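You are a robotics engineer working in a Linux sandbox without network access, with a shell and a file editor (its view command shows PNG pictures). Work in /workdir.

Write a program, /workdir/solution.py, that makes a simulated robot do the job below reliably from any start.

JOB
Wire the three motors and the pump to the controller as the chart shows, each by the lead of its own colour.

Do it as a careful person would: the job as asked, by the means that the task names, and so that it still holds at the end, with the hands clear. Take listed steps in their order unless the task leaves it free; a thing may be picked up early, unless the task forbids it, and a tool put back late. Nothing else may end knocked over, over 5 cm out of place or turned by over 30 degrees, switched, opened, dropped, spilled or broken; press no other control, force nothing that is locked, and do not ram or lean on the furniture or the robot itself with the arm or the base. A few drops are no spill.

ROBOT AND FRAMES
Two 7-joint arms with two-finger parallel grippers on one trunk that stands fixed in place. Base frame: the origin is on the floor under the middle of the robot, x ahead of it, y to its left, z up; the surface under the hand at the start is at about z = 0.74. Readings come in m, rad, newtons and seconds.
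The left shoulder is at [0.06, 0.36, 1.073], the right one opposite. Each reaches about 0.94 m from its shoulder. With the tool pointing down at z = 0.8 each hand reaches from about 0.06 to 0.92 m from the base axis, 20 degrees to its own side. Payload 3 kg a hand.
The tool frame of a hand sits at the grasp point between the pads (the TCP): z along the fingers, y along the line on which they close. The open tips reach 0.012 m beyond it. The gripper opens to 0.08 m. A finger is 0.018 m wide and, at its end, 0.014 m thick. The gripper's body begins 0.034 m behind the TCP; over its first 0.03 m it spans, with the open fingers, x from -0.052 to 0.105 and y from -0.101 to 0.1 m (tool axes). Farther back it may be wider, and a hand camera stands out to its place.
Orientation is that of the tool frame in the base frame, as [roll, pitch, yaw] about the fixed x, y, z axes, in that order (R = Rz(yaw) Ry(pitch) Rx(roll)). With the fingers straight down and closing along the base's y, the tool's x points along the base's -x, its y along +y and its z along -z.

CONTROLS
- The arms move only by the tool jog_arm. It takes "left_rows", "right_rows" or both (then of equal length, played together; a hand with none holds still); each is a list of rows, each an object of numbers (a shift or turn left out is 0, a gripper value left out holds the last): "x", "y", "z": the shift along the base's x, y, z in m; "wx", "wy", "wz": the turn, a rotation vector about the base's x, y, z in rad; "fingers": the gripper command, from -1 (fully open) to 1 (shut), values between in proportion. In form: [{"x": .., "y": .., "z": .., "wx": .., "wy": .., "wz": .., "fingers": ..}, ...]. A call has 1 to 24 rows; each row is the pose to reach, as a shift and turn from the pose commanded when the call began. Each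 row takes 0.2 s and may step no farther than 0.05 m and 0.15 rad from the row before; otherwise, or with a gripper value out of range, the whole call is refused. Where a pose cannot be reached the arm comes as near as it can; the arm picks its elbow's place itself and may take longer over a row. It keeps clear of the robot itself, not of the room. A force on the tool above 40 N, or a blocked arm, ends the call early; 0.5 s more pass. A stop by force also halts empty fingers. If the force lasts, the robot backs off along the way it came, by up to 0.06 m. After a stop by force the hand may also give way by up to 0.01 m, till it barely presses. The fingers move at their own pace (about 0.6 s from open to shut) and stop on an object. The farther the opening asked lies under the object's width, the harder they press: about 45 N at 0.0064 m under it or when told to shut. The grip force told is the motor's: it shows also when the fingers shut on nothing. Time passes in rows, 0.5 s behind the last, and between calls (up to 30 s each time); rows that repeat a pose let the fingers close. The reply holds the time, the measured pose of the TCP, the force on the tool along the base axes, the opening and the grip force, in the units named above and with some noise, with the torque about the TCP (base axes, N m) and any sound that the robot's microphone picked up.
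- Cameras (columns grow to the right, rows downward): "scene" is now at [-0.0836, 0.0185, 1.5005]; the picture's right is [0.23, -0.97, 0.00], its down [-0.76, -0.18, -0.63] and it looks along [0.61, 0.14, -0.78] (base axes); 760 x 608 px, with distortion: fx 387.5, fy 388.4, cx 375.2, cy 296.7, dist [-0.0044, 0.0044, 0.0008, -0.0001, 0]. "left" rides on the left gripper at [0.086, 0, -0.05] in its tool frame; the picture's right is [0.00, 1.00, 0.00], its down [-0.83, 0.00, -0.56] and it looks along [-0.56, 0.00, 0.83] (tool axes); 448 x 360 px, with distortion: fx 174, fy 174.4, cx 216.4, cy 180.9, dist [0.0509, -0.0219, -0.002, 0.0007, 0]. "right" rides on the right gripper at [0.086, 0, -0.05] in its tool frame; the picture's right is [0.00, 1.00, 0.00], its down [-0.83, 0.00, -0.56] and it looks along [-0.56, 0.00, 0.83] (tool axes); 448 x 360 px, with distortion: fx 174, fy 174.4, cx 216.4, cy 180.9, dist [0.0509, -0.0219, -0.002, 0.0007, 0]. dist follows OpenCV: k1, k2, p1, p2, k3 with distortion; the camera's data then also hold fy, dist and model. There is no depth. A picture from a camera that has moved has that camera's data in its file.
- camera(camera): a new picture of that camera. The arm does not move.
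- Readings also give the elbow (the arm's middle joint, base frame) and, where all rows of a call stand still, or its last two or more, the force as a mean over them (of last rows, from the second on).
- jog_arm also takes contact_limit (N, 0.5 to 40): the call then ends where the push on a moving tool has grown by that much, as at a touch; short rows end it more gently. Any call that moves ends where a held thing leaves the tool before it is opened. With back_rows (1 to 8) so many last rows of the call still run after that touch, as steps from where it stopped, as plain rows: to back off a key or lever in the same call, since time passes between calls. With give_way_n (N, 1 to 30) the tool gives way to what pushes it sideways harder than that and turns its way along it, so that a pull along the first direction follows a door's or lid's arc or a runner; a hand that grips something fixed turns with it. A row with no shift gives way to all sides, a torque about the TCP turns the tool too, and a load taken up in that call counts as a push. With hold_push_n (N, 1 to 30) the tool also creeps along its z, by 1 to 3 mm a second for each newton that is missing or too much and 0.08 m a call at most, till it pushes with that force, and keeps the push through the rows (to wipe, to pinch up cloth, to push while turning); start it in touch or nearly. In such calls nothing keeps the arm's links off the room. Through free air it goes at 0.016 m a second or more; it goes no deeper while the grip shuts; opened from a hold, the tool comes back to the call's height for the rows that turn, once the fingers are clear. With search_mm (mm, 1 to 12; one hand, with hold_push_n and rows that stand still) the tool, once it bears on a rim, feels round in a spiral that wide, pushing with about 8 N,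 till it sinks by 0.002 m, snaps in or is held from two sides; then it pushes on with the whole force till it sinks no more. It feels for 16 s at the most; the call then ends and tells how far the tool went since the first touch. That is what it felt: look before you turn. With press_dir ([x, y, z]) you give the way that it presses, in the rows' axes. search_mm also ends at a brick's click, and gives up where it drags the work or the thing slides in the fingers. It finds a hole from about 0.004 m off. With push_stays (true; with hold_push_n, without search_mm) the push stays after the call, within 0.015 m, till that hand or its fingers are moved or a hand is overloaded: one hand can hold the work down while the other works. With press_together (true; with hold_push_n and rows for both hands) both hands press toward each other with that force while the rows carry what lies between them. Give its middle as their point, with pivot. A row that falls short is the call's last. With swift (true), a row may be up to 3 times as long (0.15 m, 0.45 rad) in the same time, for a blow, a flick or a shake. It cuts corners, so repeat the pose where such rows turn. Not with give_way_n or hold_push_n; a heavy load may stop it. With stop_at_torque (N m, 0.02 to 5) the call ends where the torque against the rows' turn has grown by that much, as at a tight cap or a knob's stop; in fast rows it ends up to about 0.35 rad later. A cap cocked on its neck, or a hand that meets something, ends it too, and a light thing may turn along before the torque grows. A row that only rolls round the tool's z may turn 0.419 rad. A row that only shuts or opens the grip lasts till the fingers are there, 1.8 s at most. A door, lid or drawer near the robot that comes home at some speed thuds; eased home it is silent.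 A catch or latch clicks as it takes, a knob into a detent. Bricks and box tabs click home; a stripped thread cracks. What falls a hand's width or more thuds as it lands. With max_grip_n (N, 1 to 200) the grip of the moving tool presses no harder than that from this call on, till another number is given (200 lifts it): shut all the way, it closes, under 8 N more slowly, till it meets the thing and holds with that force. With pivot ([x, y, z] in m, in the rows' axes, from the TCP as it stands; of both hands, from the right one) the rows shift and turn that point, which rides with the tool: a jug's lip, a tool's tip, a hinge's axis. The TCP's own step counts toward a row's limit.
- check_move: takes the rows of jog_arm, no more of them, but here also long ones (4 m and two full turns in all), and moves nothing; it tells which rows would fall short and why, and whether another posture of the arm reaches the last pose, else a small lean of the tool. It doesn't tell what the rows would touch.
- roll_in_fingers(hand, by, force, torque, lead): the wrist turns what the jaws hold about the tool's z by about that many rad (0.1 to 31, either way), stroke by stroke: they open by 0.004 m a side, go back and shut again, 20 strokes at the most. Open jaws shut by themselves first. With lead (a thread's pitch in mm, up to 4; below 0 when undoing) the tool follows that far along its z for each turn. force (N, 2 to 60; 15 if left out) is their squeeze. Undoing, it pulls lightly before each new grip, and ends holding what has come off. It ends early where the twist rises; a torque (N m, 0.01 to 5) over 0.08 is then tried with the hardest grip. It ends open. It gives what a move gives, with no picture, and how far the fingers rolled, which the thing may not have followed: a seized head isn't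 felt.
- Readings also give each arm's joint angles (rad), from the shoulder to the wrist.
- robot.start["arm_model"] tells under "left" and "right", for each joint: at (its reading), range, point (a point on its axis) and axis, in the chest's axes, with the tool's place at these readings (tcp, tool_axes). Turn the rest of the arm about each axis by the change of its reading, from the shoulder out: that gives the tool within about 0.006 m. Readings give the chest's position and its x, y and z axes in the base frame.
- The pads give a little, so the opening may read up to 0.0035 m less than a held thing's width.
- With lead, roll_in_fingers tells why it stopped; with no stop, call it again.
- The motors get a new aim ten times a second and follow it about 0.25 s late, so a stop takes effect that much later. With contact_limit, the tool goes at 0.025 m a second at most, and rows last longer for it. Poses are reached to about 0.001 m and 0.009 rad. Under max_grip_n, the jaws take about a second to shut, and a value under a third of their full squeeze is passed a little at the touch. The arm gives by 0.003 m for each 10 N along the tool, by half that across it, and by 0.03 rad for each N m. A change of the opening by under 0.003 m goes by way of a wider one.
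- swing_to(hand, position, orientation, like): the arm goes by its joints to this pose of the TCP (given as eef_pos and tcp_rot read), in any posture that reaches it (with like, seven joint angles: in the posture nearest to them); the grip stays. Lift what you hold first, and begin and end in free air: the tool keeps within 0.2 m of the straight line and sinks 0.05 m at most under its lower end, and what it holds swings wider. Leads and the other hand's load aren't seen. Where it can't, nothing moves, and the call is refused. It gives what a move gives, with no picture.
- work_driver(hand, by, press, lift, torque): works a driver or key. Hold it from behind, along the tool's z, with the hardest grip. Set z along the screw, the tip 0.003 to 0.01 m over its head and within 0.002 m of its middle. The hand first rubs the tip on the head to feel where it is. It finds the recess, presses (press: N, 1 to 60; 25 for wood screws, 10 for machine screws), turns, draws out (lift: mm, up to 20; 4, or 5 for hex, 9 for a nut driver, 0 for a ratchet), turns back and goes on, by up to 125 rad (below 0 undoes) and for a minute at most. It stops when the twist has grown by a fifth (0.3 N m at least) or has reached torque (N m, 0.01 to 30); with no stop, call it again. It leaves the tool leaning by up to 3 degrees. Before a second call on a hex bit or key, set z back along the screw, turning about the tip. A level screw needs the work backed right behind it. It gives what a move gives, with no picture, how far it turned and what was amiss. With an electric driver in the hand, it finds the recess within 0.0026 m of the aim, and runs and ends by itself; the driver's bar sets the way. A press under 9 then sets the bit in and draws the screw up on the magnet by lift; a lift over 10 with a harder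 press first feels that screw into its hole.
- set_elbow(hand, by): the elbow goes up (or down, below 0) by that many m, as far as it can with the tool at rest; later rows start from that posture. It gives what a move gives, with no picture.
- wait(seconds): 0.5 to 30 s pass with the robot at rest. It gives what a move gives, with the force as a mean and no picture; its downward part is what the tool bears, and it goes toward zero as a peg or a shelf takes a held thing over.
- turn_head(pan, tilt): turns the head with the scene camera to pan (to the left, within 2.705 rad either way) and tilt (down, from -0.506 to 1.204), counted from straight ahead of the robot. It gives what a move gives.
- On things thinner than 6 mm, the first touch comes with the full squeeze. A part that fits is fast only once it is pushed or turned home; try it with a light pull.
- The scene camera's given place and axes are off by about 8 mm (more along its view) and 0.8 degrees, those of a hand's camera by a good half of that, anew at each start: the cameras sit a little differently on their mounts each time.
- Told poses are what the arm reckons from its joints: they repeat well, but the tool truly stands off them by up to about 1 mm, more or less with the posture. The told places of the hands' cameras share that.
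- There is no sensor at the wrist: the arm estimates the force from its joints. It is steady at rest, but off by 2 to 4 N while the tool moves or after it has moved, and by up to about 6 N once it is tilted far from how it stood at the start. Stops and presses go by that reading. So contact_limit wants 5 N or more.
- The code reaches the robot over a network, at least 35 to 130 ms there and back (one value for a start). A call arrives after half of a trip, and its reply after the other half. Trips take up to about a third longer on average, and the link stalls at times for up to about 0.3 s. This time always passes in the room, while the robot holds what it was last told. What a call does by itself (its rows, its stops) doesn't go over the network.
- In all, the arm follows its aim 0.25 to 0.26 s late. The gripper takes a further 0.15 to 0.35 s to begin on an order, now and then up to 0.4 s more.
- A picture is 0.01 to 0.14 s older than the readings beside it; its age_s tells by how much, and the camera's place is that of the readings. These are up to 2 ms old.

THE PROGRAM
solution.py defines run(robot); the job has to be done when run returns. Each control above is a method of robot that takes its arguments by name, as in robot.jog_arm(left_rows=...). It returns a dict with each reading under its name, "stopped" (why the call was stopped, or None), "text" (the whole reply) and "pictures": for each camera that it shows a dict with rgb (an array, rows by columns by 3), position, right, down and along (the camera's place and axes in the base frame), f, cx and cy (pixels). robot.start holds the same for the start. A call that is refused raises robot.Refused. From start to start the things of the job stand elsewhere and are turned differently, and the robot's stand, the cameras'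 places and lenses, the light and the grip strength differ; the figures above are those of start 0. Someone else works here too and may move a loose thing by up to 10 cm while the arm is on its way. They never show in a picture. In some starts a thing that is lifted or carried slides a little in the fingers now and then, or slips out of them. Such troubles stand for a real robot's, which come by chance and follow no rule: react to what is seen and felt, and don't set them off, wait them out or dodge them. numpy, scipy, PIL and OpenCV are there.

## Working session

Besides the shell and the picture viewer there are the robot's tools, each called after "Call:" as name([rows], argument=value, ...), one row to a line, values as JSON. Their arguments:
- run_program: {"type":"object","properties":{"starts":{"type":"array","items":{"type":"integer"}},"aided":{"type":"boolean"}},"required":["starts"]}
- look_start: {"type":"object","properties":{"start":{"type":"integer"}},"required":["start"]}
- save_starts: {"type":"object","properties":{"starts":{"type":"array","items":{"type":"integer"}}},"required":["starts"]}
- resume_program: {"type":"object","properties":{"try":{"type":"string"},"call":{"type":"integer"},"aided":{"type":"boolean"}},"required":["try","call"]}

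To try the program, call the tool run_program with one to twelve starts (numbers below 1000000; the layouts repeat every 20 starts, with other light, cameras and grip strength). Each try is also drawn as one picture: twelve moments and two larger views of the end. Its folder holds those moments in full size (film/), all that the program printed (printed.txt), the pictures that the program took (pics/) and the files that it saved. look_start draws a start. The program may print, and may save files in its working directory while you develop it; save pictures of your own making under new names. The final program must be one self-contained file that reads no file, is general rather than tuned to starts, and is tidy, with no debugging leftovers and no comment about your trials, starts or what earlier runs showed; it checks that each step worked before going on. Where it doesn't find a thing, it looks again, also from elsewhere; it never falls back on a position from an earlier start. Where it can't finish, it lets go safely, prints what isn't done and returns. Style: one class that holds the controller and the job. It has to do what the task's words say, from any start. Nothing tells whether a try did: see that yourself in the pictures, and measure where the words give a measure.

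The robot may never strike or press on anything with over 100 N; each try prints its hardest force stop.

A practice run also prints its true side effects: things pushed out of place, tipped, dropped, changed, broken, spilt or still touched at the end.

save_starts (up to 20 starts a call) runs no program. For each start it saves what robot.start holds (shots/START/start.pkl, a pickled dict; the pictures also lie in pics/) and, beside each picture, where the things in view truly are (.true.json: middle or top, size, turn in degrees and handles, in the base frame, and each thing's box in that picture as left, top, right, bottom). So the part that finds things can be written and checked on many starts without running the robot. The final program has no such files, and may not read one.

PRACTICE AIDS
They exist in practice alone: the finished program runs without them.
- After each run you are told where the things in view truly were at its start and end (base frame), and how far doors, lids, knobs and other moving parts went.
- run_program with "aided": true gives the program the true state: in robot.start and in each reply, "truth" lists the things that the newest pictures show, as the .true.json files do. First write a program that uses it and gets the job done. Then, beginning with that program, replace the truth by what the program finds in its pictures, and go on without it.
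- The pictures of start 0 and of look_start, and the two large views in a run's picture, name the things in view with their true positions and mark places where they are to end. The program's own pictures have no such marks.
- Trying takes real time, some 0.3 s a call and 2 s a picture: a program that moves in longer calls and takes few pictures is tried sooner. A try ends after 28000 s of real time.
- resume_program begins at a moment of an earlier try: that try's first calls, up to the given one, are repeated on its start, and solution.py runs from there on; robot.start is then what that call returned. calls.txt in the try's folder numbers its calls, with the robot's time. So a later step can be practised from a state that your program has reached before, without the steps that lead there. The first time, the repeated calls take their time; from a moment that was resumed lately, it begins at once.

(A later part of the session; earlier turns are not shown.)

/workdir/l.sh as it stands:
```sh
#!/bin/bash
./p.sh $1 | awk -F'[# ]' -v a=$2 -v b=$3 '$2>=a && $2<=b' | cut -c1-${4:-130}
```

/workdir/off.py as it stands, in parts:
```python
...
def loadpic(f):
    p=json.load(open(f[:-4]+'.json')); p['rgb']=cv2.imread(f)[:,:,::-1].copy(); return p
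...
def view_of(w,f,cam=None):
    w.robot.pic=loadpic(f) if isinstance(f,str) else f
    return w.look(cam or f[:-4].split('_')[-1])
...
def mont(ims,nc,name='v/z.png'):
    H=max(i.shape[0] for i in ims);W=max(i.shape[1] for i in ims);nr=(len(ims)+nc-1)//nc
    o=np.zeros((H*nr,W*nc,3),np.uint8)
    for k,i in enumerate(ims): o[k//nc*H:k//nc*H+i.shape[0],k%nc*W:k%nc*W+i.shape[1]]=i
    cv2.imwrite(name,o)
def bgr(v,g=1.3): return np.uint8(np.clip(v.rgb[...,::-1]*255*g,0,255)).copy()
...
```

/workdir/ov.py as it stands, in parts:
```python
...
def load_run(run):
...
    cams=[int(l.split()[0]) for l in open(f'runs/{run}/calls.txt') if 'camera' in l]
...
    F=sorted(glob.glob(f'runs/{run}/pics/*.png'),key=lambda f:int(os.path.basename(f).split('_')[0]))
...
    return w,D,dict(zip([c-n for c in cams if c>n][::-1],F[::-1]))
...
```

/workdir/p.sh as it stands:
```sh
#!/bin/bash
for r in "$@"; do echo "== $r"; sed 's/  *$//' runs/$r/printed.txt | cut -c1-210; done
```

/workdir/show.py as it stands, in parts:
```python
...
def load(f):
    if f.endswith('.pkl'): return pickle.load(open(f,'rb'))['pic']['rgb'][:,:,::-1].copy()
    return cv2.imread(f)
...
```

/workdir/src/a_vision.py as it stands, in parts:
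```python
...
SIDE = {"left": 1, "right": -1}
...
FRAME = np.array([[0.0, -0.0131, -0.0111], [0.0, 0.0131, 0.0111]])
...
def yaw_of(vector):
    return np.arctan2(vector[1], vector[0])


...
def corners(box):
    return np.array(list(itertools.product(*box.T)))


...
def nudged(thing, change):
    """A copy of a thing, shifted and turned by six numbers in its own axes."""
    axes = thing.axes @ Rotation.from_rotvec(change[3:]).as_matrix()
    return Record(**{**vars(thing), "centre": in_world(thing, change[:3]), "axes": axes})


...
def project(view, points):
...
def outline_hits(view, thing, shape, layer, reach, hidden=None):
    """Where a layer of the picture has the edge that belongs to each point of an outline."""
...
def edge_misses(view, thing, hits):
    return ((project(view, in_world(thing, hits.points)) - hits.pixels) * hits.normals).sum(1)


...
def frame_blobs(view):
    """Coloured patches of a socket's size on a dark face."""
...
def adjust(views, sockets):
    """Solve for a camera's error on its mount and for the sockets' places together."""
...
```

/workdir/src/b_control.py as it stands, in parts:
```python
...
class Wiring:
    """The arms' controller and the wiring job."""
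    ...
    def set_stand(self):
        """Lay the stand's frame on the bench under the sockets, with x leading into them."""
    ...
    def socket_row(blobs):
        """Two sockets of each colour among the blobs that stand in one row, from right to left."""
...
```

```bash
cd /workdir && ./l.sh 027_start107 0 2000 150 | grep -v SWING
```

```text
== 027_start107
#42 stand [0.681 0.06  0.741] -0.37 L-R [ 1.8 -2.1  2.8]
#44 S b(75,-80)54 b(112,-55)52 g(166,-158)74 g(208,-143)72 r(191,185)-118 r(153,171)-120 y(128,33)-76 y(87,45)-76
#50    ~ touch  (153,173,26)
#54  grasp r L t0 ti0.05 fl5 op24 c2.5 (154,173) FAILED -1.0
#56 S b(112,-55)56 b(75,-80)52 g(166,-158)74 g(208,-143)72 r(191,185)-120 r(153,170)-120 y(128,33)-76 y(87,45)-76
#60    ~ touch  (154,172,26)
#64  grasp r L t0 ti0.05 fl5 op24 c5.6 (155,172) FAILED -1.0
#66 S b(111,-56)52 b(75,-80)54 g(166,-158)74 g(208,-143)72 r(191,185)-120 r(153,170)-120 y(128,33)-76 y(87,45)-76
#75  grasp r L t90 ti0.00 fl11 op38 c2.2 (154,173) 23.0
#76  lay (203,125)
#84 S b(111,-56)54 b(75,-80)54 g(166,-158)74 g(208,-143)72 r(200,126)-124 r(192,185)-112 y(128,33)-76 y(86,45)-74
#89  grasp r L t0 ti0.18 c0.0 (201,128) 17.5
#91   UNSOUND f0.19[0.9 3.8 -1.9 8] (201,128,70)
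#91  lay (214,86)
#97 S b(111,-55)54 b(75,-80)54 g(166,-158)74 g(208,-143)72 r(208,82)-128 r(194,185)-110 y(128,33)-76 y(86,45)-76
#103  grasp r L t0 ti0.05 c0.3 (211,82) 17.3
#105   UNSOUND f0.14[-5.6 3.4 0.6 16] (211,82,69)
#105  lay (188,41)
#111 S b(75,-81)54 b(111,-56)52 g(166,-158)74 g(208,-143)72 r(182,39)-120 r(194,185)-110 y(128,33)-76 y(86,45)-76
#120  grasp r L t0 ti0.18 c0.0 (183,40) 17.5
#123   UNSOUND f0.15[-1.2 3.7 -0.5 1] (183,40,70)
#123  lay (227,70)
#127 I . . . . . . . . latched 0
#132 S b(111,-56)54 b(75,-80)54 g(166,-158)74 g(208,-143)72 r(222,67)-134 r(195,185)-110 y(128,33)-76 y(86,45)-74
#139  grasp r L t0 ti0.05 c0.3 (224,66) 17.5
#143   UNSOUND f0.03[-2.5 -0.6 -0.9 2] (224,66,69)
#143  lay (187,41)
#153 S b(112,-55)54 b(75,-80)54 g(166,-158)74 g(208,-143)72 r(183,38)-122 r(196,185)-112 y(128,33)-76 y(87,45)-76
#158  grasp r L t0 ti0.18 c0.0 (183,38) 17.5
#162   UNSOUND f0.28[-6.9 4.5 2.6 -4] (183,38,70)
#162  lay (213,70)
#172 S b(112,-55)52 b(75,-80)54 g(166,-158)74 g(208,-143)72 r(208,69)-136 r(196,184)-116 y(128,33)-76 y(87,45)-76
#177  grasp r L t0 ti0.05 c0.3 (210,68) 17.3
#181   UNSOUND f0.05[-0.9 -0.5 -2.3 -3] (210,68,69)
#181  lay (227,113)
#189 S b(112,-55)52 b(75,-80)54 g(166,-158)74 g(208,-143)72 r(220,110)-148 r(199,185)-124 y(128,33)-76 y(87,45)-76
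#197  grasp r L t0 ti0.18 c0.0 (223,110) 17.5
#201   UNSOUND f0.44[-4.0 5.2 -1.4 8] (223,110,70)
#201  lay (186,70)
#210 S b(75,-80)52 b(112,-55)52 g(166,-158)74 g(208,-143)72 r(182,68)-132 r(203,186)-136 y(128,33)-76 y(87,45)-76
#215  grasp b L t0 ti0.18 op28 c0.8 (118,-57) 17.5
#217  layout (190,-53)
#227   push [0.1 5.6 0.1] f0.73[0.0 2.1 -0.2 -1] q -0.2 0.3
#235 S b(162,-52)-70 g(166,-158)74 g(208,-143)72 r(182,68)-134 r(204,186)-134 y(128,33)-76 y(87,45)-76
#242  grasp b L t0 ti0.18 c0.0 (164,-50) 17.5
#246   UNSOUND f0.37[0.5 4.2 0.1 22] (164,-50,70)
#246  lay (204,-60)
#254 S b(198,-62)-84 g(166,-158)72 g(208,-143)72 r(182,68)-134 r(204,186)-134 y(128,33)-76 y(87,45)-76
#263  grasp b L t0 ti0.05 c0.3 (200,-62) 17.3
#265   UNSOUND f0.23[-1.3 0.2 -1.4 -3] (200,-62,69)
#265  lay (150,-47)
#274 S b(145,-46)-74 g(167,-158)72 g(208,-143)72 r(182,68)-136 r(204,186)-134 y(128,33)-76 y(87,45)-76
#281  grasp b L t0 ti0.18 c0.0 (147,-45) 17.5
#283   UNSOUND f0.25[-8.0 1.0 1.4 5] (147,-45,70)
#283  lay (190,-60)
#293 S b(185,-60)-86 g(166,-158)72 g(208,-143)72 r(182,68)-132 r(204,185)-134 y(128,33)-76 y(87,45)-76
#300  grasp b L t0 ti0.05 c0.3 (186,-60) 17.3
#304   UNSOUND f0.18[-3.0 -0.2 0.1 6] (186,-60,69)
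#304  lay (230,-61)
#314 S b(223,-59)-100 g(166,-158)72 g(208,-143)72 r(182,68)-132 r(204,186)-134 y(128,33)-76 y(87,45)-76
#322  grasp b L t0 ti0.18 c0.0 (224,-60) 17.5
#324   UNSOUND f0.28[-12.7 1.8 2.7 6] (224,-60,70)
#324  lay (176,-60)
#331 I . . . . . . b1.70 . latched 1
#335 S b(171,-59)-92 g(166,-158)74 g(208,-143)72 r(182,68)-134 r(204,186)-134 y(128,33)-76 y(87,45)-76
#335  UNPLUG blue
#337    ~ touch  (16,176,63)
#341  grasp b L t0 ti0.18 op23 c0.0 (16,175) FAILED -1.0
#349  grasp b L t0 ti0.05 c0.3 (172,-60) 17.3
#351   UNSOUND f0.19[-4.5 2.6 0.4 7] (172,-60,69)
#351  lay (216,-61)
#362 S b(210,-59)-104 g(166,-158)74 g(208,-143)72 r(182,68)-134 r(204,186)-136 y(129,33)-76 y(87,45)-76
#362  UNPLUG blue
#365    ~ touch  (16,175,62)
#369  grasp b L t0 ti0.18 op23 c0.0 (16,175) FAILED -1.0
#375  grasp b L t0 ti0.30 c0.4 (210,-58) 17.5
#377   UNSOUND f0.24[2.5 0.1 -2.4 -3] (210,-58,71)
#377  lay (162,-59)
#389 S b(157,-64)-96 g(167,-157)68 g(208,-143)72 r(204,185)-134 r(183,68)-138 y(129,33)-76 y(87,45)-76
#389  UNPLUG blue
#391    ~ touch  (17,175,61)
#395  grasp b L t0 ti0.18 op23 c0.0 (16,175) FAILED -1.0
#406  grasp b R t180 ti-0.30 c0.8 (164,-58) 17.3
#413   push [0.3 -0.1 -0.4] f0.89[0.1 0.7 -1.5 2] q -1.9 -1.8
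#423 S g(170,-156)72 g(212,-142)74 r(189,70)-132 r(214,192)-132 y(134,36)-74 y(93,48)-70
#430  grasp g R t0 ti0.18 c0.0 (173,-162) 17.5
#434  layout (190,-77)
#449   push [0.5 0.5 0.5] f0.73[-0.2 2.2 -0.5 -1] q -0.2 0.2
#457 S g(192,-82)56 r(189,70)-134 r(214,191)-132 y(93,48)-74 y(135,36)-74
#463  grasp g R t0 ti0.18 c0.0 (195,-86) 17.3
#474   push [-0.7 0.4 1.0] f0.70[-1.1 2.0 0.3 -3] q 0.2 -0.3
#481 S r(188,71)-134 r(215,192)-132 y(135,36)-74 y(93,48)-72
#489  grasp y R t0 ti0.18 c0.0 (135,41) 17.3
#493  layout (190,-26)
#508   push [1.2 0.6 0.9] f0.66[4.2 2.3 -1.1 -2] q -0.3 0.3
#515 S r(238,172)-172 r(199,83)-146 y(171,0)58
#522  grasp y L t0 ti0.05 fl5 c2.3 (173,-3) 17.5
#532   push [0.5 2.7 -2.4] f0.75[-0.2 2.3 1.9 1] q 0.3 -0.3
#539 S r(192,80)-146 r(229,166)-174
#549  grasp r L t0 ti0.30 c0.6 (192,79) 17.3
#552   UNSOUND f0.12[2.9 4.3 7.3 -8] (192,79,71)
#552  lay (172,42)
#562 S r(169,38)-136 r(231,165)-170
#567  grasp r L t0 ti0.18 c0.0 (169,39) 17.5
#569   UNSOUND f0.36[0.7 5.0 -2.7 -1] (169,39,70)
#569  lay (225,98)
#586 I g1.36 y1.17 b1.40 g1.47 . y1.06 b1.55 . latched 6
#591 S r(235,164)-166 r(219,94)-158
#601    ~ touch  (223,93,26)
#604  grasp r L t0 ti0.05 op24 c1.4 (223,93) FAILED -1.0
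#609 S r(219,92)-162 r(235,163)-168
#619  grasp r L t0 ti0.05 fl5 c4.5 (222,91) 17.5
#621   UNSOUND f0.35[-6.3 4.1 1.6 5] (222,91,72)
#621  lay (173,40)
#629 S r(169,38)-140 r(238,163)-164
#637  grasp r L t0 ti0.18 c0.0 (169,36) 17.3
#641   UNSOUND f0.11[-1.7 2.6 -0.9 2] (169,36,70)
#641  lay (212,112)
#652 S r(238,163)-162 r(208,108)-164
#663  grasp r L t0 ti0.30 op28 c3.9 (209,108) 17.3
#666   UNSOUND f0.23[-5.1 3.8 -0.1 7] (209,108,71)
#666  lay (171,41)
#674 S r(169,38)-142 r(238,163)-166
#680  grasp r L t0 ti0.18 c0.0 (169,37) 17.3
#682   UNSOUND f0.06[-2.1 2.4 -1.8 1] (169,37,70)
#682  lay (212,112)
#690 S r(239,162)-166 r(207,108)-164
#700  grasp r L t0 ti0.30 op28 c3.9 (208,107) 17.3
#702   UNSOUND f0.21[-15.8 3.9 -0.2 26] (208,107,71)
#702  lay (171,41)
#725 I g1.27 y1.15 b1.48 g1.48 . y1.13 b1.34 . latched 6
#727 S r(171,37)-142 r(240,162)-166
#733  grasp r L t0 ti0.18 c0.0 (171,37) 17.3
#735   UNSOUND f0.17[-1.2 3.5 -5.3 11] (171,37,70)
#735  lay (212,112)
#744 S r(208,109)-164 r(240,162)-162
#750  grasp r L t0 ti0.30 c2.3 (208,109) 17.3
#752   UNSOUND f0.31[-16.2 4.2 -0.3 23] (208,109,71)
#752  lay (171,41)
#760 end
```

```bash
cd /workdir && cat lib.py pv.py ih.py; ls runs/027_start107/pics | head -40; python3 - <<'EOF'
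import pickle,glob,numpy as np
np.set_printoptions(precision=1,suppress=True,linewidth=200)
for d in sorted(glob.glob('runs/027_*')+glob.glob('runs/020_*')):
    D=pickle.load(open(d+'/data.pkl','rb'))
    print(d[5:],D['mount']['left']*1e3,D['mount']['right']*1e3,[l.strip()[l.find('L-R'):] for l in open(d+'/printed.txt') if 'L-R' in l])
EOF
```

```text
import numpy as np, cv2, pickle
from scipy.spatial.transform import Rotation as Rot
def K(p): return np.array([[p['f'],0,p['cx']],[0,p.get('fy',p['f']),p['cy']],[0,0,1.]])
def CR(p):
    M=np.array([p['right'],p['down'],p['along']],float).T
    u,_,vt=np.linalg.svd(M); return u@vt
def rays(p,uv):
    uv=np.asarray(uv,float).reshape(-1,1,2)
    n=cv2.undistortPointsIter(uv,K(p),np.array(p['dist'],float),None,None,(3,50,1e-9)).reshape(-1,2)
    d=np.c_[n,np.ones(len(n))]@CR(p).T
    return d/np.linalg.norm(d,axis=1,keepdims=True)
def onz(p,uv,z):
    d=rays(p,uv); o=np.array(p['position']); return o+d*((z-o[2])/d[:,2])[:,None]
def proj(p,X):
    X=(np.asarray(X,float).reshape(-1,3)-np.array(p['position']))@CR(p)
    return cv2.projectPoints(X,np.zeros(3),np.zeros(3),K(p),np.array(p['dist'],float))[0].reshape(-1,2)
def tri(obs):
    A=np.zeros((3,3));b=np.zeros(3)
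    for p,uv in obs:
        d=rays(p,uv)[0];M=np.eye(3)-np.outer(d,d);A+=M;b+=M@np.array(p['position'])
    return np.linalg.solve(A,b)
def rect(p,o,a,b,na,nb,res,gain=1.5,tick=.001):
    A,B=np.meshgrid((np.arange(na)-na/2)*res,(np.arange(nb)-nb/2)*res)
    X=np.array(o)+A[...,None]*np.array(a)+B[...,None]*np.array(b)
    uv=proj(p,X).reshape(nb,na,2).astype(np.float32)
    im=cv2.remap(p['rgb'][:,:,::-1].copy(),uv[...,0],uv[...,1],cv2.INTER_CUBIC)
    im=np.clip(im*gain,0,255).astype(np.uint8)
    for k in range(-80,81):
        x=int(na/2+k*tick/res);y=int(nb/2+k*tick/res);L=(24 if k==0 else 14) if k%5==0 else 6
        cv2.line(im,(x,0),(x,L),(255,0,255));cv2.line(im,(0,y),(L,y),(255,0,255))
    return im
# pictures by call number:  pv.py [scale] run:lo:hi ...
from ov import *
args=sys.argv[1:];sc=float(args.pop(0)) if ':' not in args[0] else 1
ims=[]
for a in args:
    run,lo,hi=a.split(':');w,D,F=load_run(run)
    for n in sorted(F):
        if int(lo)<=n<=int(hi):
            v=view_of(w,F[n]);im=bgr(v,.6/np.median(v.rgb[...,0]))
            if sc>1: im=im[200:340,146:286]
            im=cv2.resize(im,None,fx=sc,fy=sc,interpolation=cv2.INTER_CUBIC if sc>1 else cv2.INTER_AREA);cv2.putText(im,run[9:]+' #%d'%n,(3,14),0,.45,(255,0,255),1);ims.append(im)
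mont(ims,min(len(ims),4));print(len(ims))
from off import *
def held_data(runs):
    out=[]
    for run in runs:
        D=pickle.load(open(f'runs/{run}/data.pkl','rb'));w=fake();w.mount=D['mount'];w.balance=D['balance']
        cams=[int(l.split()[0]) for l in open(f'runs/{run}/calls.txt') if 'camera' in l]
        F=sorted(glob.glob(f'runs/{run}/pics/*.png'),key=lambda f:int(os.path.basename(f).split('_')[0]))[3:]
        for n,meant,t in D['notes']:
            out.append((run,n,view_of(w,F[cams.index(n)]),meant,t))
    return out
def crop(v,ps,sc=3):
    c=project(v,ps[0].centre);x0,y0=int(c[0])-45,int(c[1])-50
    im=cv2.resize(bgr(v,1.5)[y0:y0+95,x0:x0+90],None,fx=sc,fy=sc,interpolation=cv2.INTER_CUBIC)
    for p in ps[1:]:
      for b in (BODY,NOSE,BOOT):
        for q in (project(v,in_world(p,corners(b)))-[x0,y0]+.5)*sc-.5: cv2.circle(im,tuple(np.int32(q.round())),1,(255,0,255),-1)
    return im
if __name__=='__main__':
    ims=[]
    for run,n,v,meant,t in held_data(sys.argv[1:]):
        ims.append(crop(v,[meant,meant]))
    mont(ims,5)
000_left.json
000_left.png
000_right.json
000_right.png
000_scene.json
000_scene.png
004_left.json
004_left.png
009_right.json
009_right.png
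011_right.json
011_right.png
016_right.json
016_right.png
024_right.json
024_right.png
029_right.json
029_right.png
031_right.json
031_right.png
034_right.json
034_right.png
041_left.json
041_left.png
043_left.json
043_left.png
045_left.json
045_left.png
048_left.json
048_left.png
050_left.json
050_left.png
053_left.json
053_left.png
055_left.json
055_left.png
059_left.json
059_left.png
070_left.json
070_left.png
020_start61 [ 6.1 -1.6  0.8 -1.3  4.6 -0.7] [-2.5 -0.8 11.9 -4.9 -4.3 -2.3] ['L-R [-3.1 -1.2 -1.8]']
020_start62 [-1.5  1.6  6.5  0.2 -0.6  0.1] [ 1.5 -0.9  0.2 -8.  -8.6  0.1] ['L-R [-1.7  1.8 -0.8]']
020_start63 [-0.1 -0.  10.1 -3.9 -4.2 -1.7] [ 2.2  0.6 -2.5 -5.3  0.7 -1. ] ['L-R [ 2.8  0.5 -0.5]']
020_start66 [ 2.8 -0.5  0.7 -4.3 -5.6 -2.7] [ -2.3  -0.7   4.2 -13.8  11.3  -8.2] ['L-R [-0.9 -2.7 -1.2]']
020_start67 [ 1.7  0.7  0.6  0.9 -5.6 -6.8] [ 0.8 -0.6  1.7 -6.7  5.4 -3.7] ['L-R [ 1.4 -2.6 -0.4]']
020_start68 [ 0.  -1.3  4.6 11.5 -5.7  0.4] [-3.   2.6  4.  -1.9 -2.3 -0.6] ['L-R [2.1 3.4 0.2]']
020_start69 [ 1.  -0.7  0.6 -5.7  0.  -1.6] [-0.4  1.8 -3.2 -0.3 -9.6 -0.1] ['L-R [ 2.9  0.1 -3.2]']
020_start71 [ 1.9 -1.3 -5.3 -8.   4.1  2.9] [ 4.1  0.2 -3.7 -5.3 -1.8 -8.2] ['L-R [-2.4  0.6 -0.7]']
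020_start72 [ -0.6  -0.1 -10.3   4.1   6.5   2.7] [  0.6  -0.9 -10.3  -4.5   4.   -4.8] ['L-R [-1.9 -1.3 -1.4]']
020_start75 [-1.6 -1.5 -5.7 -8.   2.2 -4. ] [-5.8  1.6  8.  -5.6 14.1 -9. ] ['L-R [1.8 0.5 0.1]']
020_start80 [-0.6  4.7  2.8  3.5  6.9 -3.1] [-2.4  0.3  5.1 -7.2 10.7  0.4] ['L-R [-1.9  2.3 -0.7]']
020_start88 [-2.   1.  -8.2 -0.8  0.9  6.3] [-2.8  1.4 -5.4 -6.  -7.4  3.5] ['L-R [ 1.3 -1.5 -1. ]']
027_start100 [ 0.4  0.   7.  -2.7 -2.   7.2] [-1.7 -3.5  1.9 -4.3 -2.   3.2] ['L-R [-0.9 -0.5  1.6]']
027_start104 [ 2.7  0.7 -6.2 -0.8  3.6 -8. ] [-2.7  3.8  0.7 -6.3  6.8  5.3] ['L-R [-1.7  2.2 -1. ]']
027_start107 [  6.4  -2.4   7.5  -9.4 -13.8  -2.7] [-2.1  2.7  3.   3.6 -5.1 -3.7] ['L-R [ 1.8 -2.1  2.8]']
027_start108 [ 4.6  4.  -1.5 -1.2  5.6  0.6] [-1.9 -3.7 -2.   9.1  4.3 -0.4] ['L-R [-3.1 -0.  -0.4]']
027_start110 [ 0.7  0.4 -9.  -1.7 -3.9  3. ] [  0.    1.2 -11.5  -8.9   3.8   8.1] ['L-R [ 1.7 -1.7 -0. ]']
027_start111 [ -0.7  -2.2   7.8 -10.   -9.8   2. ] [ 5.   5.8  9.  -6.4  6.4 -6.7] ['L-R [-1.6 -4.4 -1.1]']
027_start112 [ 4.6 -2.8 -3.7 -8.2 -2.2 -2.6] [-1.7 -0.8 -4.5  0.4 -4.9  1.5] ['L-R [-2.4 -0.8  0.9]']
027_start115 [-2.1  1.5 -7.7  1.1  2.5  1.1] [-2.7 -3.3 14.5  3.2  8.3  1.9] ['L-R [-1.9  1.8 -1.2]']
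027_start119 [ -0.    2.9  -6.1 -10.5  -1.4   0.1] [-2.6 -1.2  2.1 -9.3  0.2 -2.4] ['L-R [ 1.2  3.5 -0.4]']
027_start120 [-5.5 -3.1  3.7 -3.8  1.8  6.9] [ 2.7 -0.9 -2.9 -7.4  5.  -0.6] ['L-R [ 2.6 -2.4 -1.2]']
027_start135 [-3.1  3.2  1.4 -7.3 -4.6 -4.4] [ 1.2  0.5  0.7  7.4 -0.8  4.1] ['L-R [-1.1  0.5  0.3]']
027_start155 [ 2.1  4.2 -7.4 -0.2 -1.6 -0.2] [ 2.1  0.9  8.  -4.7 -3.2 -6.5] ['L-R [-3.1  4.7  1.2]']
```

```bash
cd /workdir && cat ov.py off.py; python3 pv.py 2.5 027_start107:89:91 027_start107:121:123 027_start107:219:227 027_start107:524:532
```

```text
# top-down montage of the survey views of a run:  ov.py run [first last]
from off import *
import re
def load_run(run):
    D=pickle.load(open(f'runs/{run}/data.pkl','rb'));w=fake();w.mount=D['mount'];w.balance=D['balance'];w.stand=D['stand'];w.sockets=D['sockets'];w.set_stand()
    cams=[int(l.split()[0]) for l in open(f'runs/{run}/calls.txt') if 'camera' in l]
    first=int(open(f'runs/{run}/calls.txt').readline().split()[0])
    F=sorted(glob.glob(f'runs/{run}/pics/*.png'),key=lambda f:int(os.path.basename(f).split('_')[0]))
    n=len(open(f'runs/{run}/calls.txt').readlines())+first-1-int(re.search(r'#(\d+) end',open(f'runs/{run}/printed.txt').read())[1])
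    return w,D,dict(zip([c-n for c in cams if c>n][::-1],F[::-1]))
if __name__=='__main__':
  ims=[]
  for arg in sys.argv[1:]:
    run,*rng=arg.split(':');lo,hi=(list(map(int,rng))+[0,9999][len(rng):])
    w,D,F=load_run(run);res=.002
    G=in_world(w.stand,np.stack(np.meshgrid(np.arange(.07,-.32,-res),np.arange(.40,-.40,-res),[.004],indexing='ij'),-1)[:,:,0])
    for m in D['marks']:
        n=min(k for k in F if k>m)
        if not lo<=n<=hi: continue
        v=view_of(w,F[n]);im=sample(bgr(v,.62/np.median(v.rgb[...,0])),project(v,G));cv2.putText(im,run[9:]+' #'+str(n),(3,185),0,.45,(255,0,255),1);ims.append(im)
  mont(ims,3);print(len(ims))
import glob,json,pickle,sys,os,time
exec(open('src/a_vision.py').read()+open('src/b_control.py').read()+(open('src/c_job.py').read() if os.path.exists('src/c_job.py') else ''))
np.set_printoptions(precision=4,suppress=True,linewidth=200)
def loadpic(f):
    p=json.load(open(f[:-4]+'.json')); p['rgb']=cv2.imread(f)[:,:,::-1].copy(); return p
class Fake:
    def __init__(s): s.start=pickle.load(open('shots/0/start.pkl','rb')); s.pic=None
    def camera(s,camera): return {'pictures':{camera:s.pic},'text':''}
def fake():
    return Wiring(Fake())
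def view_of(w,f,cam=None):
    w.robot.pic=loadpic(f) if isinstance(f,str) else f
    return w.look(cam or f[:-4].split('_')[-1])
def files(run,cam): return sorted(glob.glob(f'runs/{run}/pics/*_{cam}.png'),key=lambda f:int(os.path.basename(f).split('_')[0]))
def mont(ims,nc,name='v/z.png'):
    H=max(i.shape[0] for i in ims);W=max(i.shape[1] for i in ims);nr=(len(ims)+nc-1)//nc
    o=np.zeros((H*nr,W*nc,3),np.uint8)
    for k,i in enumerate(ims): o[k//nc*H:k//nc*H+i.shape[0],k%nc*W:k%nc*W+i.shape[1]]=i
    cv2.imwrite(name,o)
def bgr(v,g=1.3): return np.uint8(np.clip(v.rgb[...,::-1]*255*g,0,255)).copy()
def layimg(v):
    L=v.layers;C=dict(red=(0,0,255),blue=(255,0,0),green=(0,200,0),yellow=(0,230,230),pale=(255,255,255),dark=(90,0,90),wood=(60,80,100))
    return np.uint8(np.clip(sum(L[k][...,None]*np.array(c) for k,c in C.items()),0,255))
5
```

View /workdir/v/z.png

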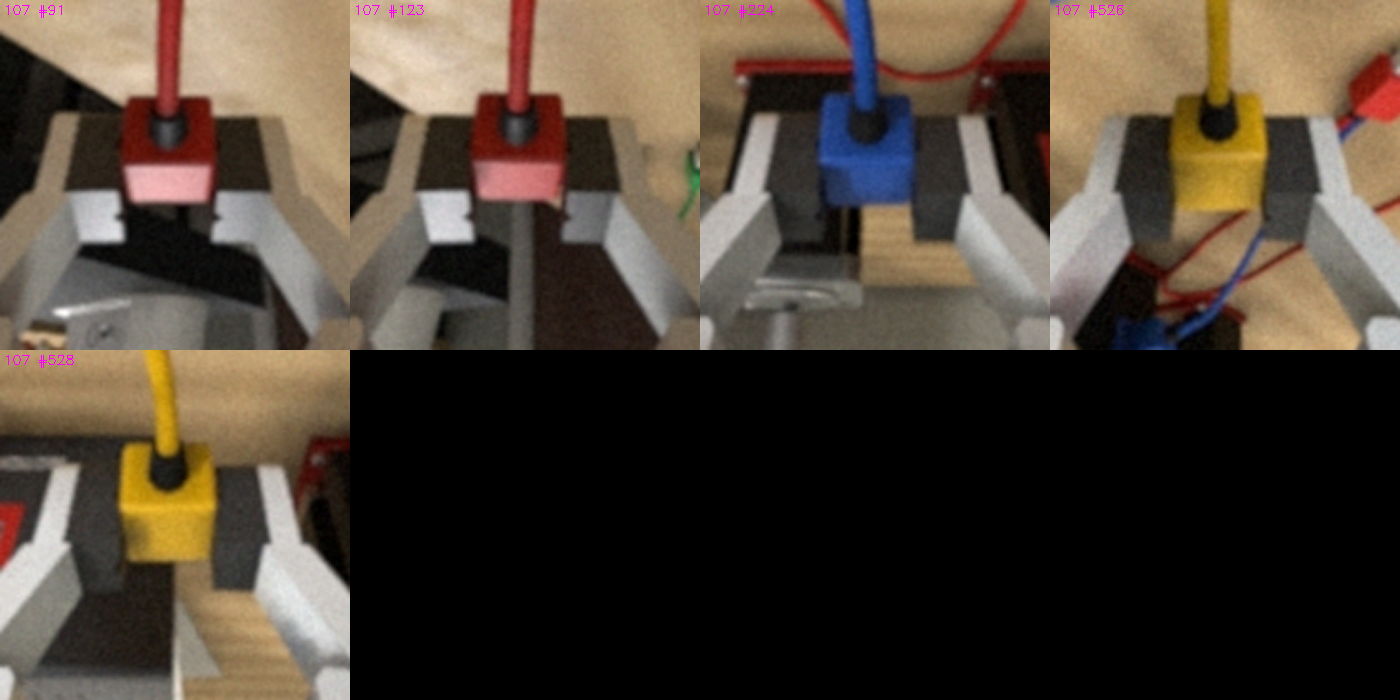

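```bash
cd /workdir && cat > /tmp/t.py <<'EOF'
from ov import *
run='027_start107'
w,D,F=load_run(run)
print(sorted(F)[:20])
p=loadpic(F[91]);print({k:v for k,v in p.items() if k!='rgb'})
for s in D['sockets']: print(s.colour,{h:np.round(v*1e3,1) for h,v in s.places.items()})
print([l[:260] for l in open(f'runs/{run}/calls.txt')][88:92])
ims=[]
w.mount={'left':np.zeros(6),'right':np.zeros(6)}
ns=[n for n in sorted(F) if n<=42 and F[n].endswith('left.png')]
print(ns,[loadpic(F[n])['age_s'] for n in ns])
for n in ns[-6:]:
    v=nudged(view_of(w,F[n]),D['mount']['left']);im=bgr(v)
    for s in D['sockets']:
        if 'left' in s.places:
            for q in project(v,s.places['left']+corners(FRAME)): cv2.circle(im,tuple(np.int32(q.round())),0,(255,0,255),-1)
    ims.append(im)
mont(ims,3)
EOF
PYTHONPATH=. python3 /tmp/t.py; sed -n 1,45p runs/027_start107/calls.txt | cut -c1-120
```

```text
1 3.4 s jog_arm
2 5.8 s jog_arm
3 5.9 s camera
4 9.4 s jog_arm
5 10.6 s wait
6 14.1 s jog_arm
7 14.2 s camera
8 15.9 s jog_arm
9 16.0 s camera
10 17.9 s jog_arm
11 19.0 s wait
12 19.9 s jog_arm
13 20.0 s camera
14 24.0 s jog_arm
15 25.1 s wait
16 25.9 s jog_arm
17 33.3 s swing_to
18 37.6 s jog_arm
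19 37.8 s camera
20 40.2 s jog_arm
21 41.4 s wait
22 42.2 s jog_arm
23 42.4 s camera
24 44.4 s jog_arm
25 44.6 s camera
26 47.2 s jog_arm
27 47.4 s camera
28 53.1 s jog_arm
29 54.3 s wait
30 55.1 s jog_arm
31 58.3 s jog_arm
32 58.5 s camera
33 60.4 s jog_arm
34 60.5 s camera
35 62.6 s jog_arm
36 62.7 s camera
37 65.3 s jog_arm
38 65.5 s camera
39 67.5 s jog_arm
40 67.8 s camera
41 70.5 s jog_arm
42 70.6 s camera
43 74.4 s jog_arm
44 74.5 s camera
45 79.9 s jog_armTraceback (most recent call last):
  File "/tmp/t.py", line 1, in <module>
    from ov import *
  File "/workdir/ov.py", line 2, in <module>
    from off import *
  File "/workdir/off.py", line 2, in <module>
    exec(open('src/a_vision.py').read()+open('src/b_control.py').read()+(open('src/c_job.py').read() if os.path.exists('src/c_job.py') else ''))
    ~~~~^^^^^^^^^^^^^^^^^^^^^^^^^^^^^^^^^^^^^^^^^^^^^^^^^^^^^^^^^^^^^^^^^^^^^^^^^^^^^^^^^^^^^^^^^^^^^^^^^^^^^^^^^^^^^^^^^^^^^^^^^^^^^^^^^^^^^^^^
  File "<string>", line 19, in <module>
ModuleNotFoundError: No module named 'cv2'
```

View /workdir/v/z.png

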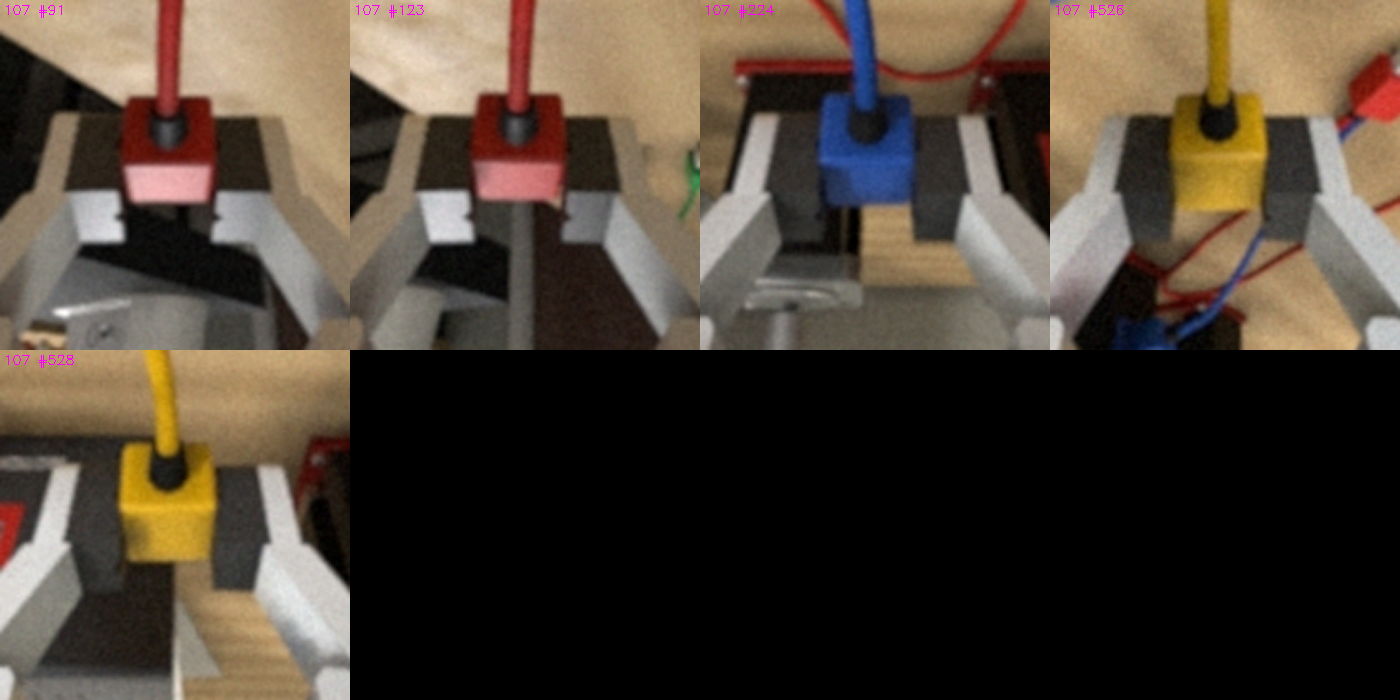

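```bash
cd /workdir && python3 - < /tmp/t.py
```

```text
[3, 7, 9, 13, 19, 23, 25, 27, 32, 34, 36, 38, 40, 42, 44, 47, 56, 58, 66, 70]
{'position': [0.5366, 0.2652, 0.8451], 'right': [0.8126, -0.5828, -0.0022], 'down': [-0.4136, -0.5794, 0.7023], 'along': [-0.4105, -0.5698, -0.7118], 'f': 174.0, 'cx': 216.4, 'cy': 180.9, 'fy': 174.4, 'dist': [0.0509, -0.0219, -0.002, 0.0007, 0], 'model': 'radial', 'age_s': 0.041}
green {'right': array([ 679.6, -228. ,  785.3])}
yellow {'right': array([ 679.5, -118.1,  785.1])}
blue {'right': array([679.8,   7.9, 785.1]), 'left': array([681.3,   6.6, 788.1])}
green {'right': array([679.8,  43.9, 785.1]), 'left': array([681.5,  42.1, 788.1])}
red {'right': array([679.8,  80. , 785.2]), 'left': array([681.5,  77.6, 788.2])}
yellow {'right': array([679.8, 116. , 785.2]), 'left': array([682.4, 113. , 787.6])}
blue {'left': array([683.5, 235.7, 786.4])}
red {'left': array([682.3, 349.8, 786.4])}
['89 151.2 s jog_arm\n', '90 152.9 s jog_arm\n', '91 153.0 s camera\n', '92 155.3 s jog_arm\n']
[3, 32, 34, 36, 38, 40, 42] [0.017, 0.029, 0.037, 0.046, 0.018, 0.044, 0.016]
```

View /workdir/v/z.png

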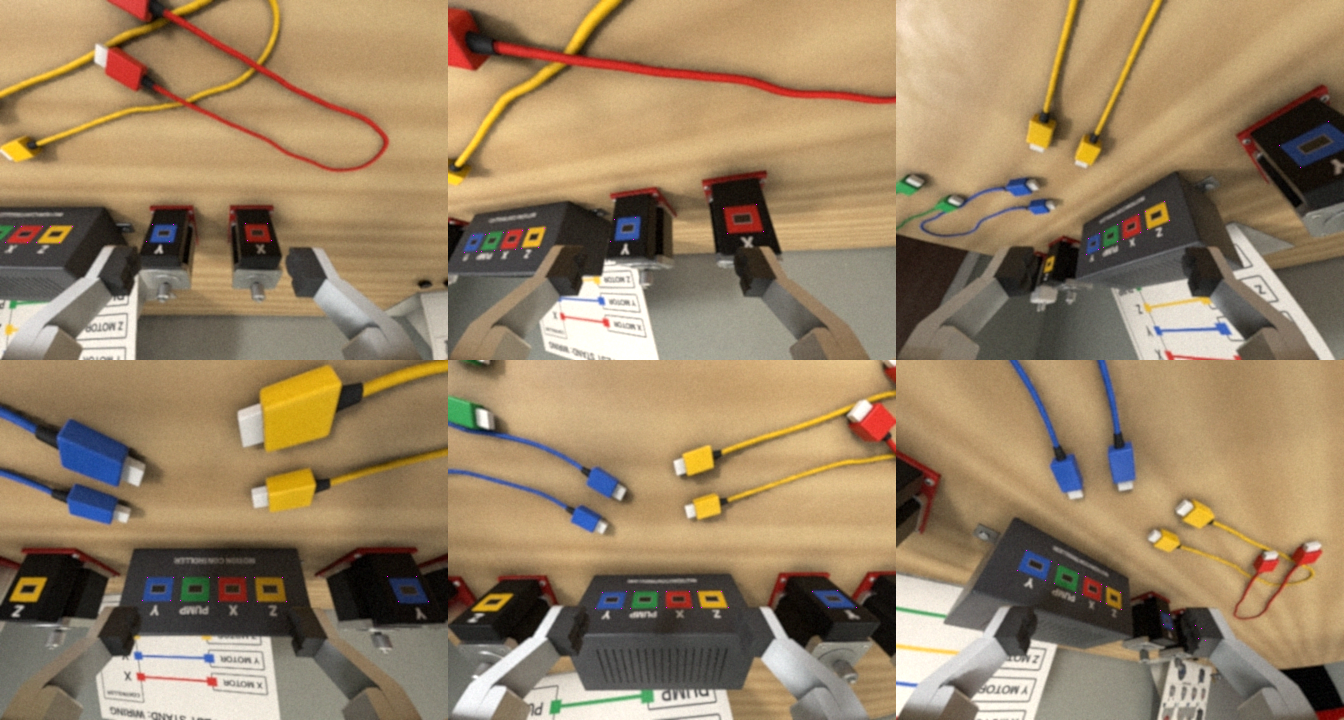

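```bash
cd /workdir && cat > cal.py <<'EOF'
from ov import *
def cal_data(run):
    w,D,F=load_run(run)
    end=int(re.search(r'#(\d+) stand',open(f'runs/{run}/printed.txt').read())[1])
    w.mount={'left':np.zeros(6),'right':np.zeros(6)}
    V={h:[view_of(w,F[n]) for n in sorted(F) if n<=end and F[n].endswith(h+'.png')] for h in SIDE}
    rough=Wiring.socket_row(frame_blobs(V['left'][0])+frame_blobs(V['right'][0]))
    if not rough: rough=Wiring.socket_row(sum([frame_blobs(V[h][i]) for i in (0,1) for h in SIDE],[]))
    w.sockets=rough;w.set_stand()
    return w,D,{h:V[h][-6:] for h in SIDE}
def report(views,socks,m,cs):
    for v in views:
        c=nudged(v,m);o=[]
        for s,p in zip(socks,cs):
            f=Record(centre=p,axes=s.axes)
            h=outline_hits(c,f,corners(FRAME),s.colour,3)
            if np.linalg.norm(p-c.centre)<.33 and len(h.points)>.6*h.tried:
                e=edge_misses(c,f,h);A=np.c_[h.normals,np.ones(len(e))];x=np.linalg.lstsq(A,e,rcond=None)[0];o.append('%5.1f%5.1f%5.1f'%tuple(x))
            else: o.append(' '*15)
        print('|'.join(o))
if __name__=='__main__':
  for a in sys.argv[1:]:
    run,hand=a.split(':')
    w,D,V=cal_data(run);socks=w.sockets[::SIDE[hand]]
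    print('rough yaw',np.degrees(yaw_of(w.inward)),np.array([s.centre for s in socks]).T.round(3))
    m,cs,sg=adjust(V[hand],socks);print(m*1e3,sg,'\n',np.array(cs).T*1e3)
    report(V[hand],socks,m,cs)
EOF
python3 cal.py 027_start107:left 027_start107:right 027_start155:left
```

```text
rough yaw -1.3299576019186343 [[ 0.679  0.682  0.685  0.685  0.684  0.685  0.687  0.695]
 [-0.232 -0.125  0.003  0.04   0.078  0.115  0.246  0.353]
 [ 0.785  0.785  0.785  0.785  0.785  0.785  0.785  0.785]]
[  6.3949  -2.3638   7.5243  -9.3718 -13.7534  -2.7451] [0, 1, 4, 4, 6, 6, 3, 2] 
 [[ 678.885   674.9934  681.2928  681.4531  681.4865  682.3812  683.5093  682.2853]
 [-231.9725 -111.0118    6.5606   42.1386   77.6382  113.0331  235.6591  349.8375]
 [ 785.      794.2081  788.0929  788.118   788.1568  787.6009  786.4294  786.4144]]
               |               |               |               | -0.3 -0.1 -0.5| -0.7 -0.0 -0.3|               |  0.4 -0.8 -0.5
               |               |               |               | -0.5  1.3 -0.4| -0.7  1.2 -0.3|               | -0.1  0.2 -0.3
               |               |  0.1 -0.1 -0.3| -0.1  0.2 -0.2| -0.1  0.2 -0.3|  0.2  0.2 -0.1| -0.1  0.0  0.3|               
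               |               |  0.0 -0.2 -0.2|  0.0 -0.2 -0.1|  0.0 -0.0 -0.2| -0.0 -0.4 -0.1| -0.6 -1.5 -0.1|               
               | -0.3  0.1 -0.1| -0.2 -0.3 -0.1| -0.1 -0.0  0.1|  0.1 -0.2 -0.3|  0.3  0.3 -0.1|  0.3  0.3 -0.3|               
               |               |  0.0  0.6 -0.2|  0.1  0.2 -0.1|  0.2 -0.1 -0.6| -0.0 -0.3 -0.2|               |               
rough yaw -1.3299576019186343 [[ 0.695  0.687  0.685  0.684  0.685  0.685  0.682  0.679]
 [ 0.353  0.246  0.115  0.078  0.04   0.003 -0.125 -0.232]
 [ 0.785  0.785  0.785  0.785  0.785  0.785  0.785  0.785]]
[-2.1082  2.7101  2.9934  3.6486 -5.0922 -3.6967] [0, 2, 4, 4, 6, 6, 5, 2] 
 [[ 695.2711  679.4788  679.846   679.7831  679.8365  679.7619  679.5218  679.5888]
 [ 353.494   241.509   115.991    79.9865   43.8691    7.8753 -118.0535 -227.9575]
 [ 785.      785.4785  785.1933  785.1837  785.1466  785.1135  785.0922  785.2766]]
               |               |               |               |  0.0  0.2 -0.2| -0.0  0.1 -0.1|  0.0 -0.1 -0.1|  0.1 -0.0 -0.1
               |               |               |               |  0.2 -0.1 -0.2|  0.2 -0.1 -0.2|  0.3 -0.1 -0.2| -0.1  0.0  0.0
               |               |  0.2  0.1 -0.2|  0.1  0.0 -0.3| -0.0  0.0 -0.1| -0.1  0.1 -0.2| -0.2  0.0 -0.1|               
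               | -0.0 -0.1 -0.1|  0.1  0.0 -0.1|  0.0  0.0 -0.1| -0.0 -0.0 -0.1| -0.0 -0.0 -0.0|  0.0  0.1 -0.1|               
               |  0.1 -0.1 -0.2|  0.0 -0.0 -0.1|  0.1 -0.0 -0.2|  0.0 -0.1 -0.1|  0.0 -0.0 -0.1|  0.2 -0.1 -0.1|               
               |               | -0.0 -0.0 -0.1| -0.1  0.1 -0.1| -0.0  0.2  0.0| -0.2  0.2 -0.0|               |               
rough yaw 0.2756025703987094 [[ 0.673  0.674  0.675  0.676  0.676  0.676  0.671  0.671]
 [-0.175 -0.066  0.059  0.095  0.131  0.168  0.284  0.389]
 [ 0.785  0.785  0.785  0.785  0.785  0.785  0.785  0.785]]
[ 2.117   4.1624 -7.3819 -0.2495 -1.5558 -0.216 ] [0, 0, 4, 4, 6, 6, 5, 2] 
 [[ 672.5991  674.2405  677.2391  677.3077  677.2468  677.5745  677.9953  675.1499]
 [-175.0588  -66.1537   58.6647   94.3787  130.0909  165.7912  290.2224  399.9249]
 [ 785.      785.      786.9388  786.9098  787.0145  786.857   786.4955  787.6398]]
               |               |               |               | -0.5 -0.4 -0.7| -0.8  0.0 -0.4| -1.4 -0.2 -0.5| -0.5 -0.6 -0.3
               |               |               |               |  0.1 -0.1 -0.6|  0.1  0.1 -0.1| -0.7 -0.0 -0.4|  0.2  0.1 -0.2
               |               | -0.2  0.1 -0.4| -0.3 -0.2 -0.4| -0.3 -0.0 -0.6| -0.2  0.3 -0.3|  0.3  0.1 -0.1|               
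               |               | -0.4 -0.1 -0.2| -0.3 -0.2 -0.1| -0.1 -0.2 -0.5| -0.0 -0.2 -0.1| -0.2 -0.4 -0.2|               
               |               |  0.3 -0.1 -0.4|  0.5 -0.2 -0.3|  0.5 -0.2 -0.6|  0.6  0.2 -0.2|  0.6  0.2 -0.3|               
               |               |  0.2  0.2 -0.2|  0.1  0.3 -0.1|  0.3 -0.1 -0.7|  0.1  0.1 -0.2|               |               
```

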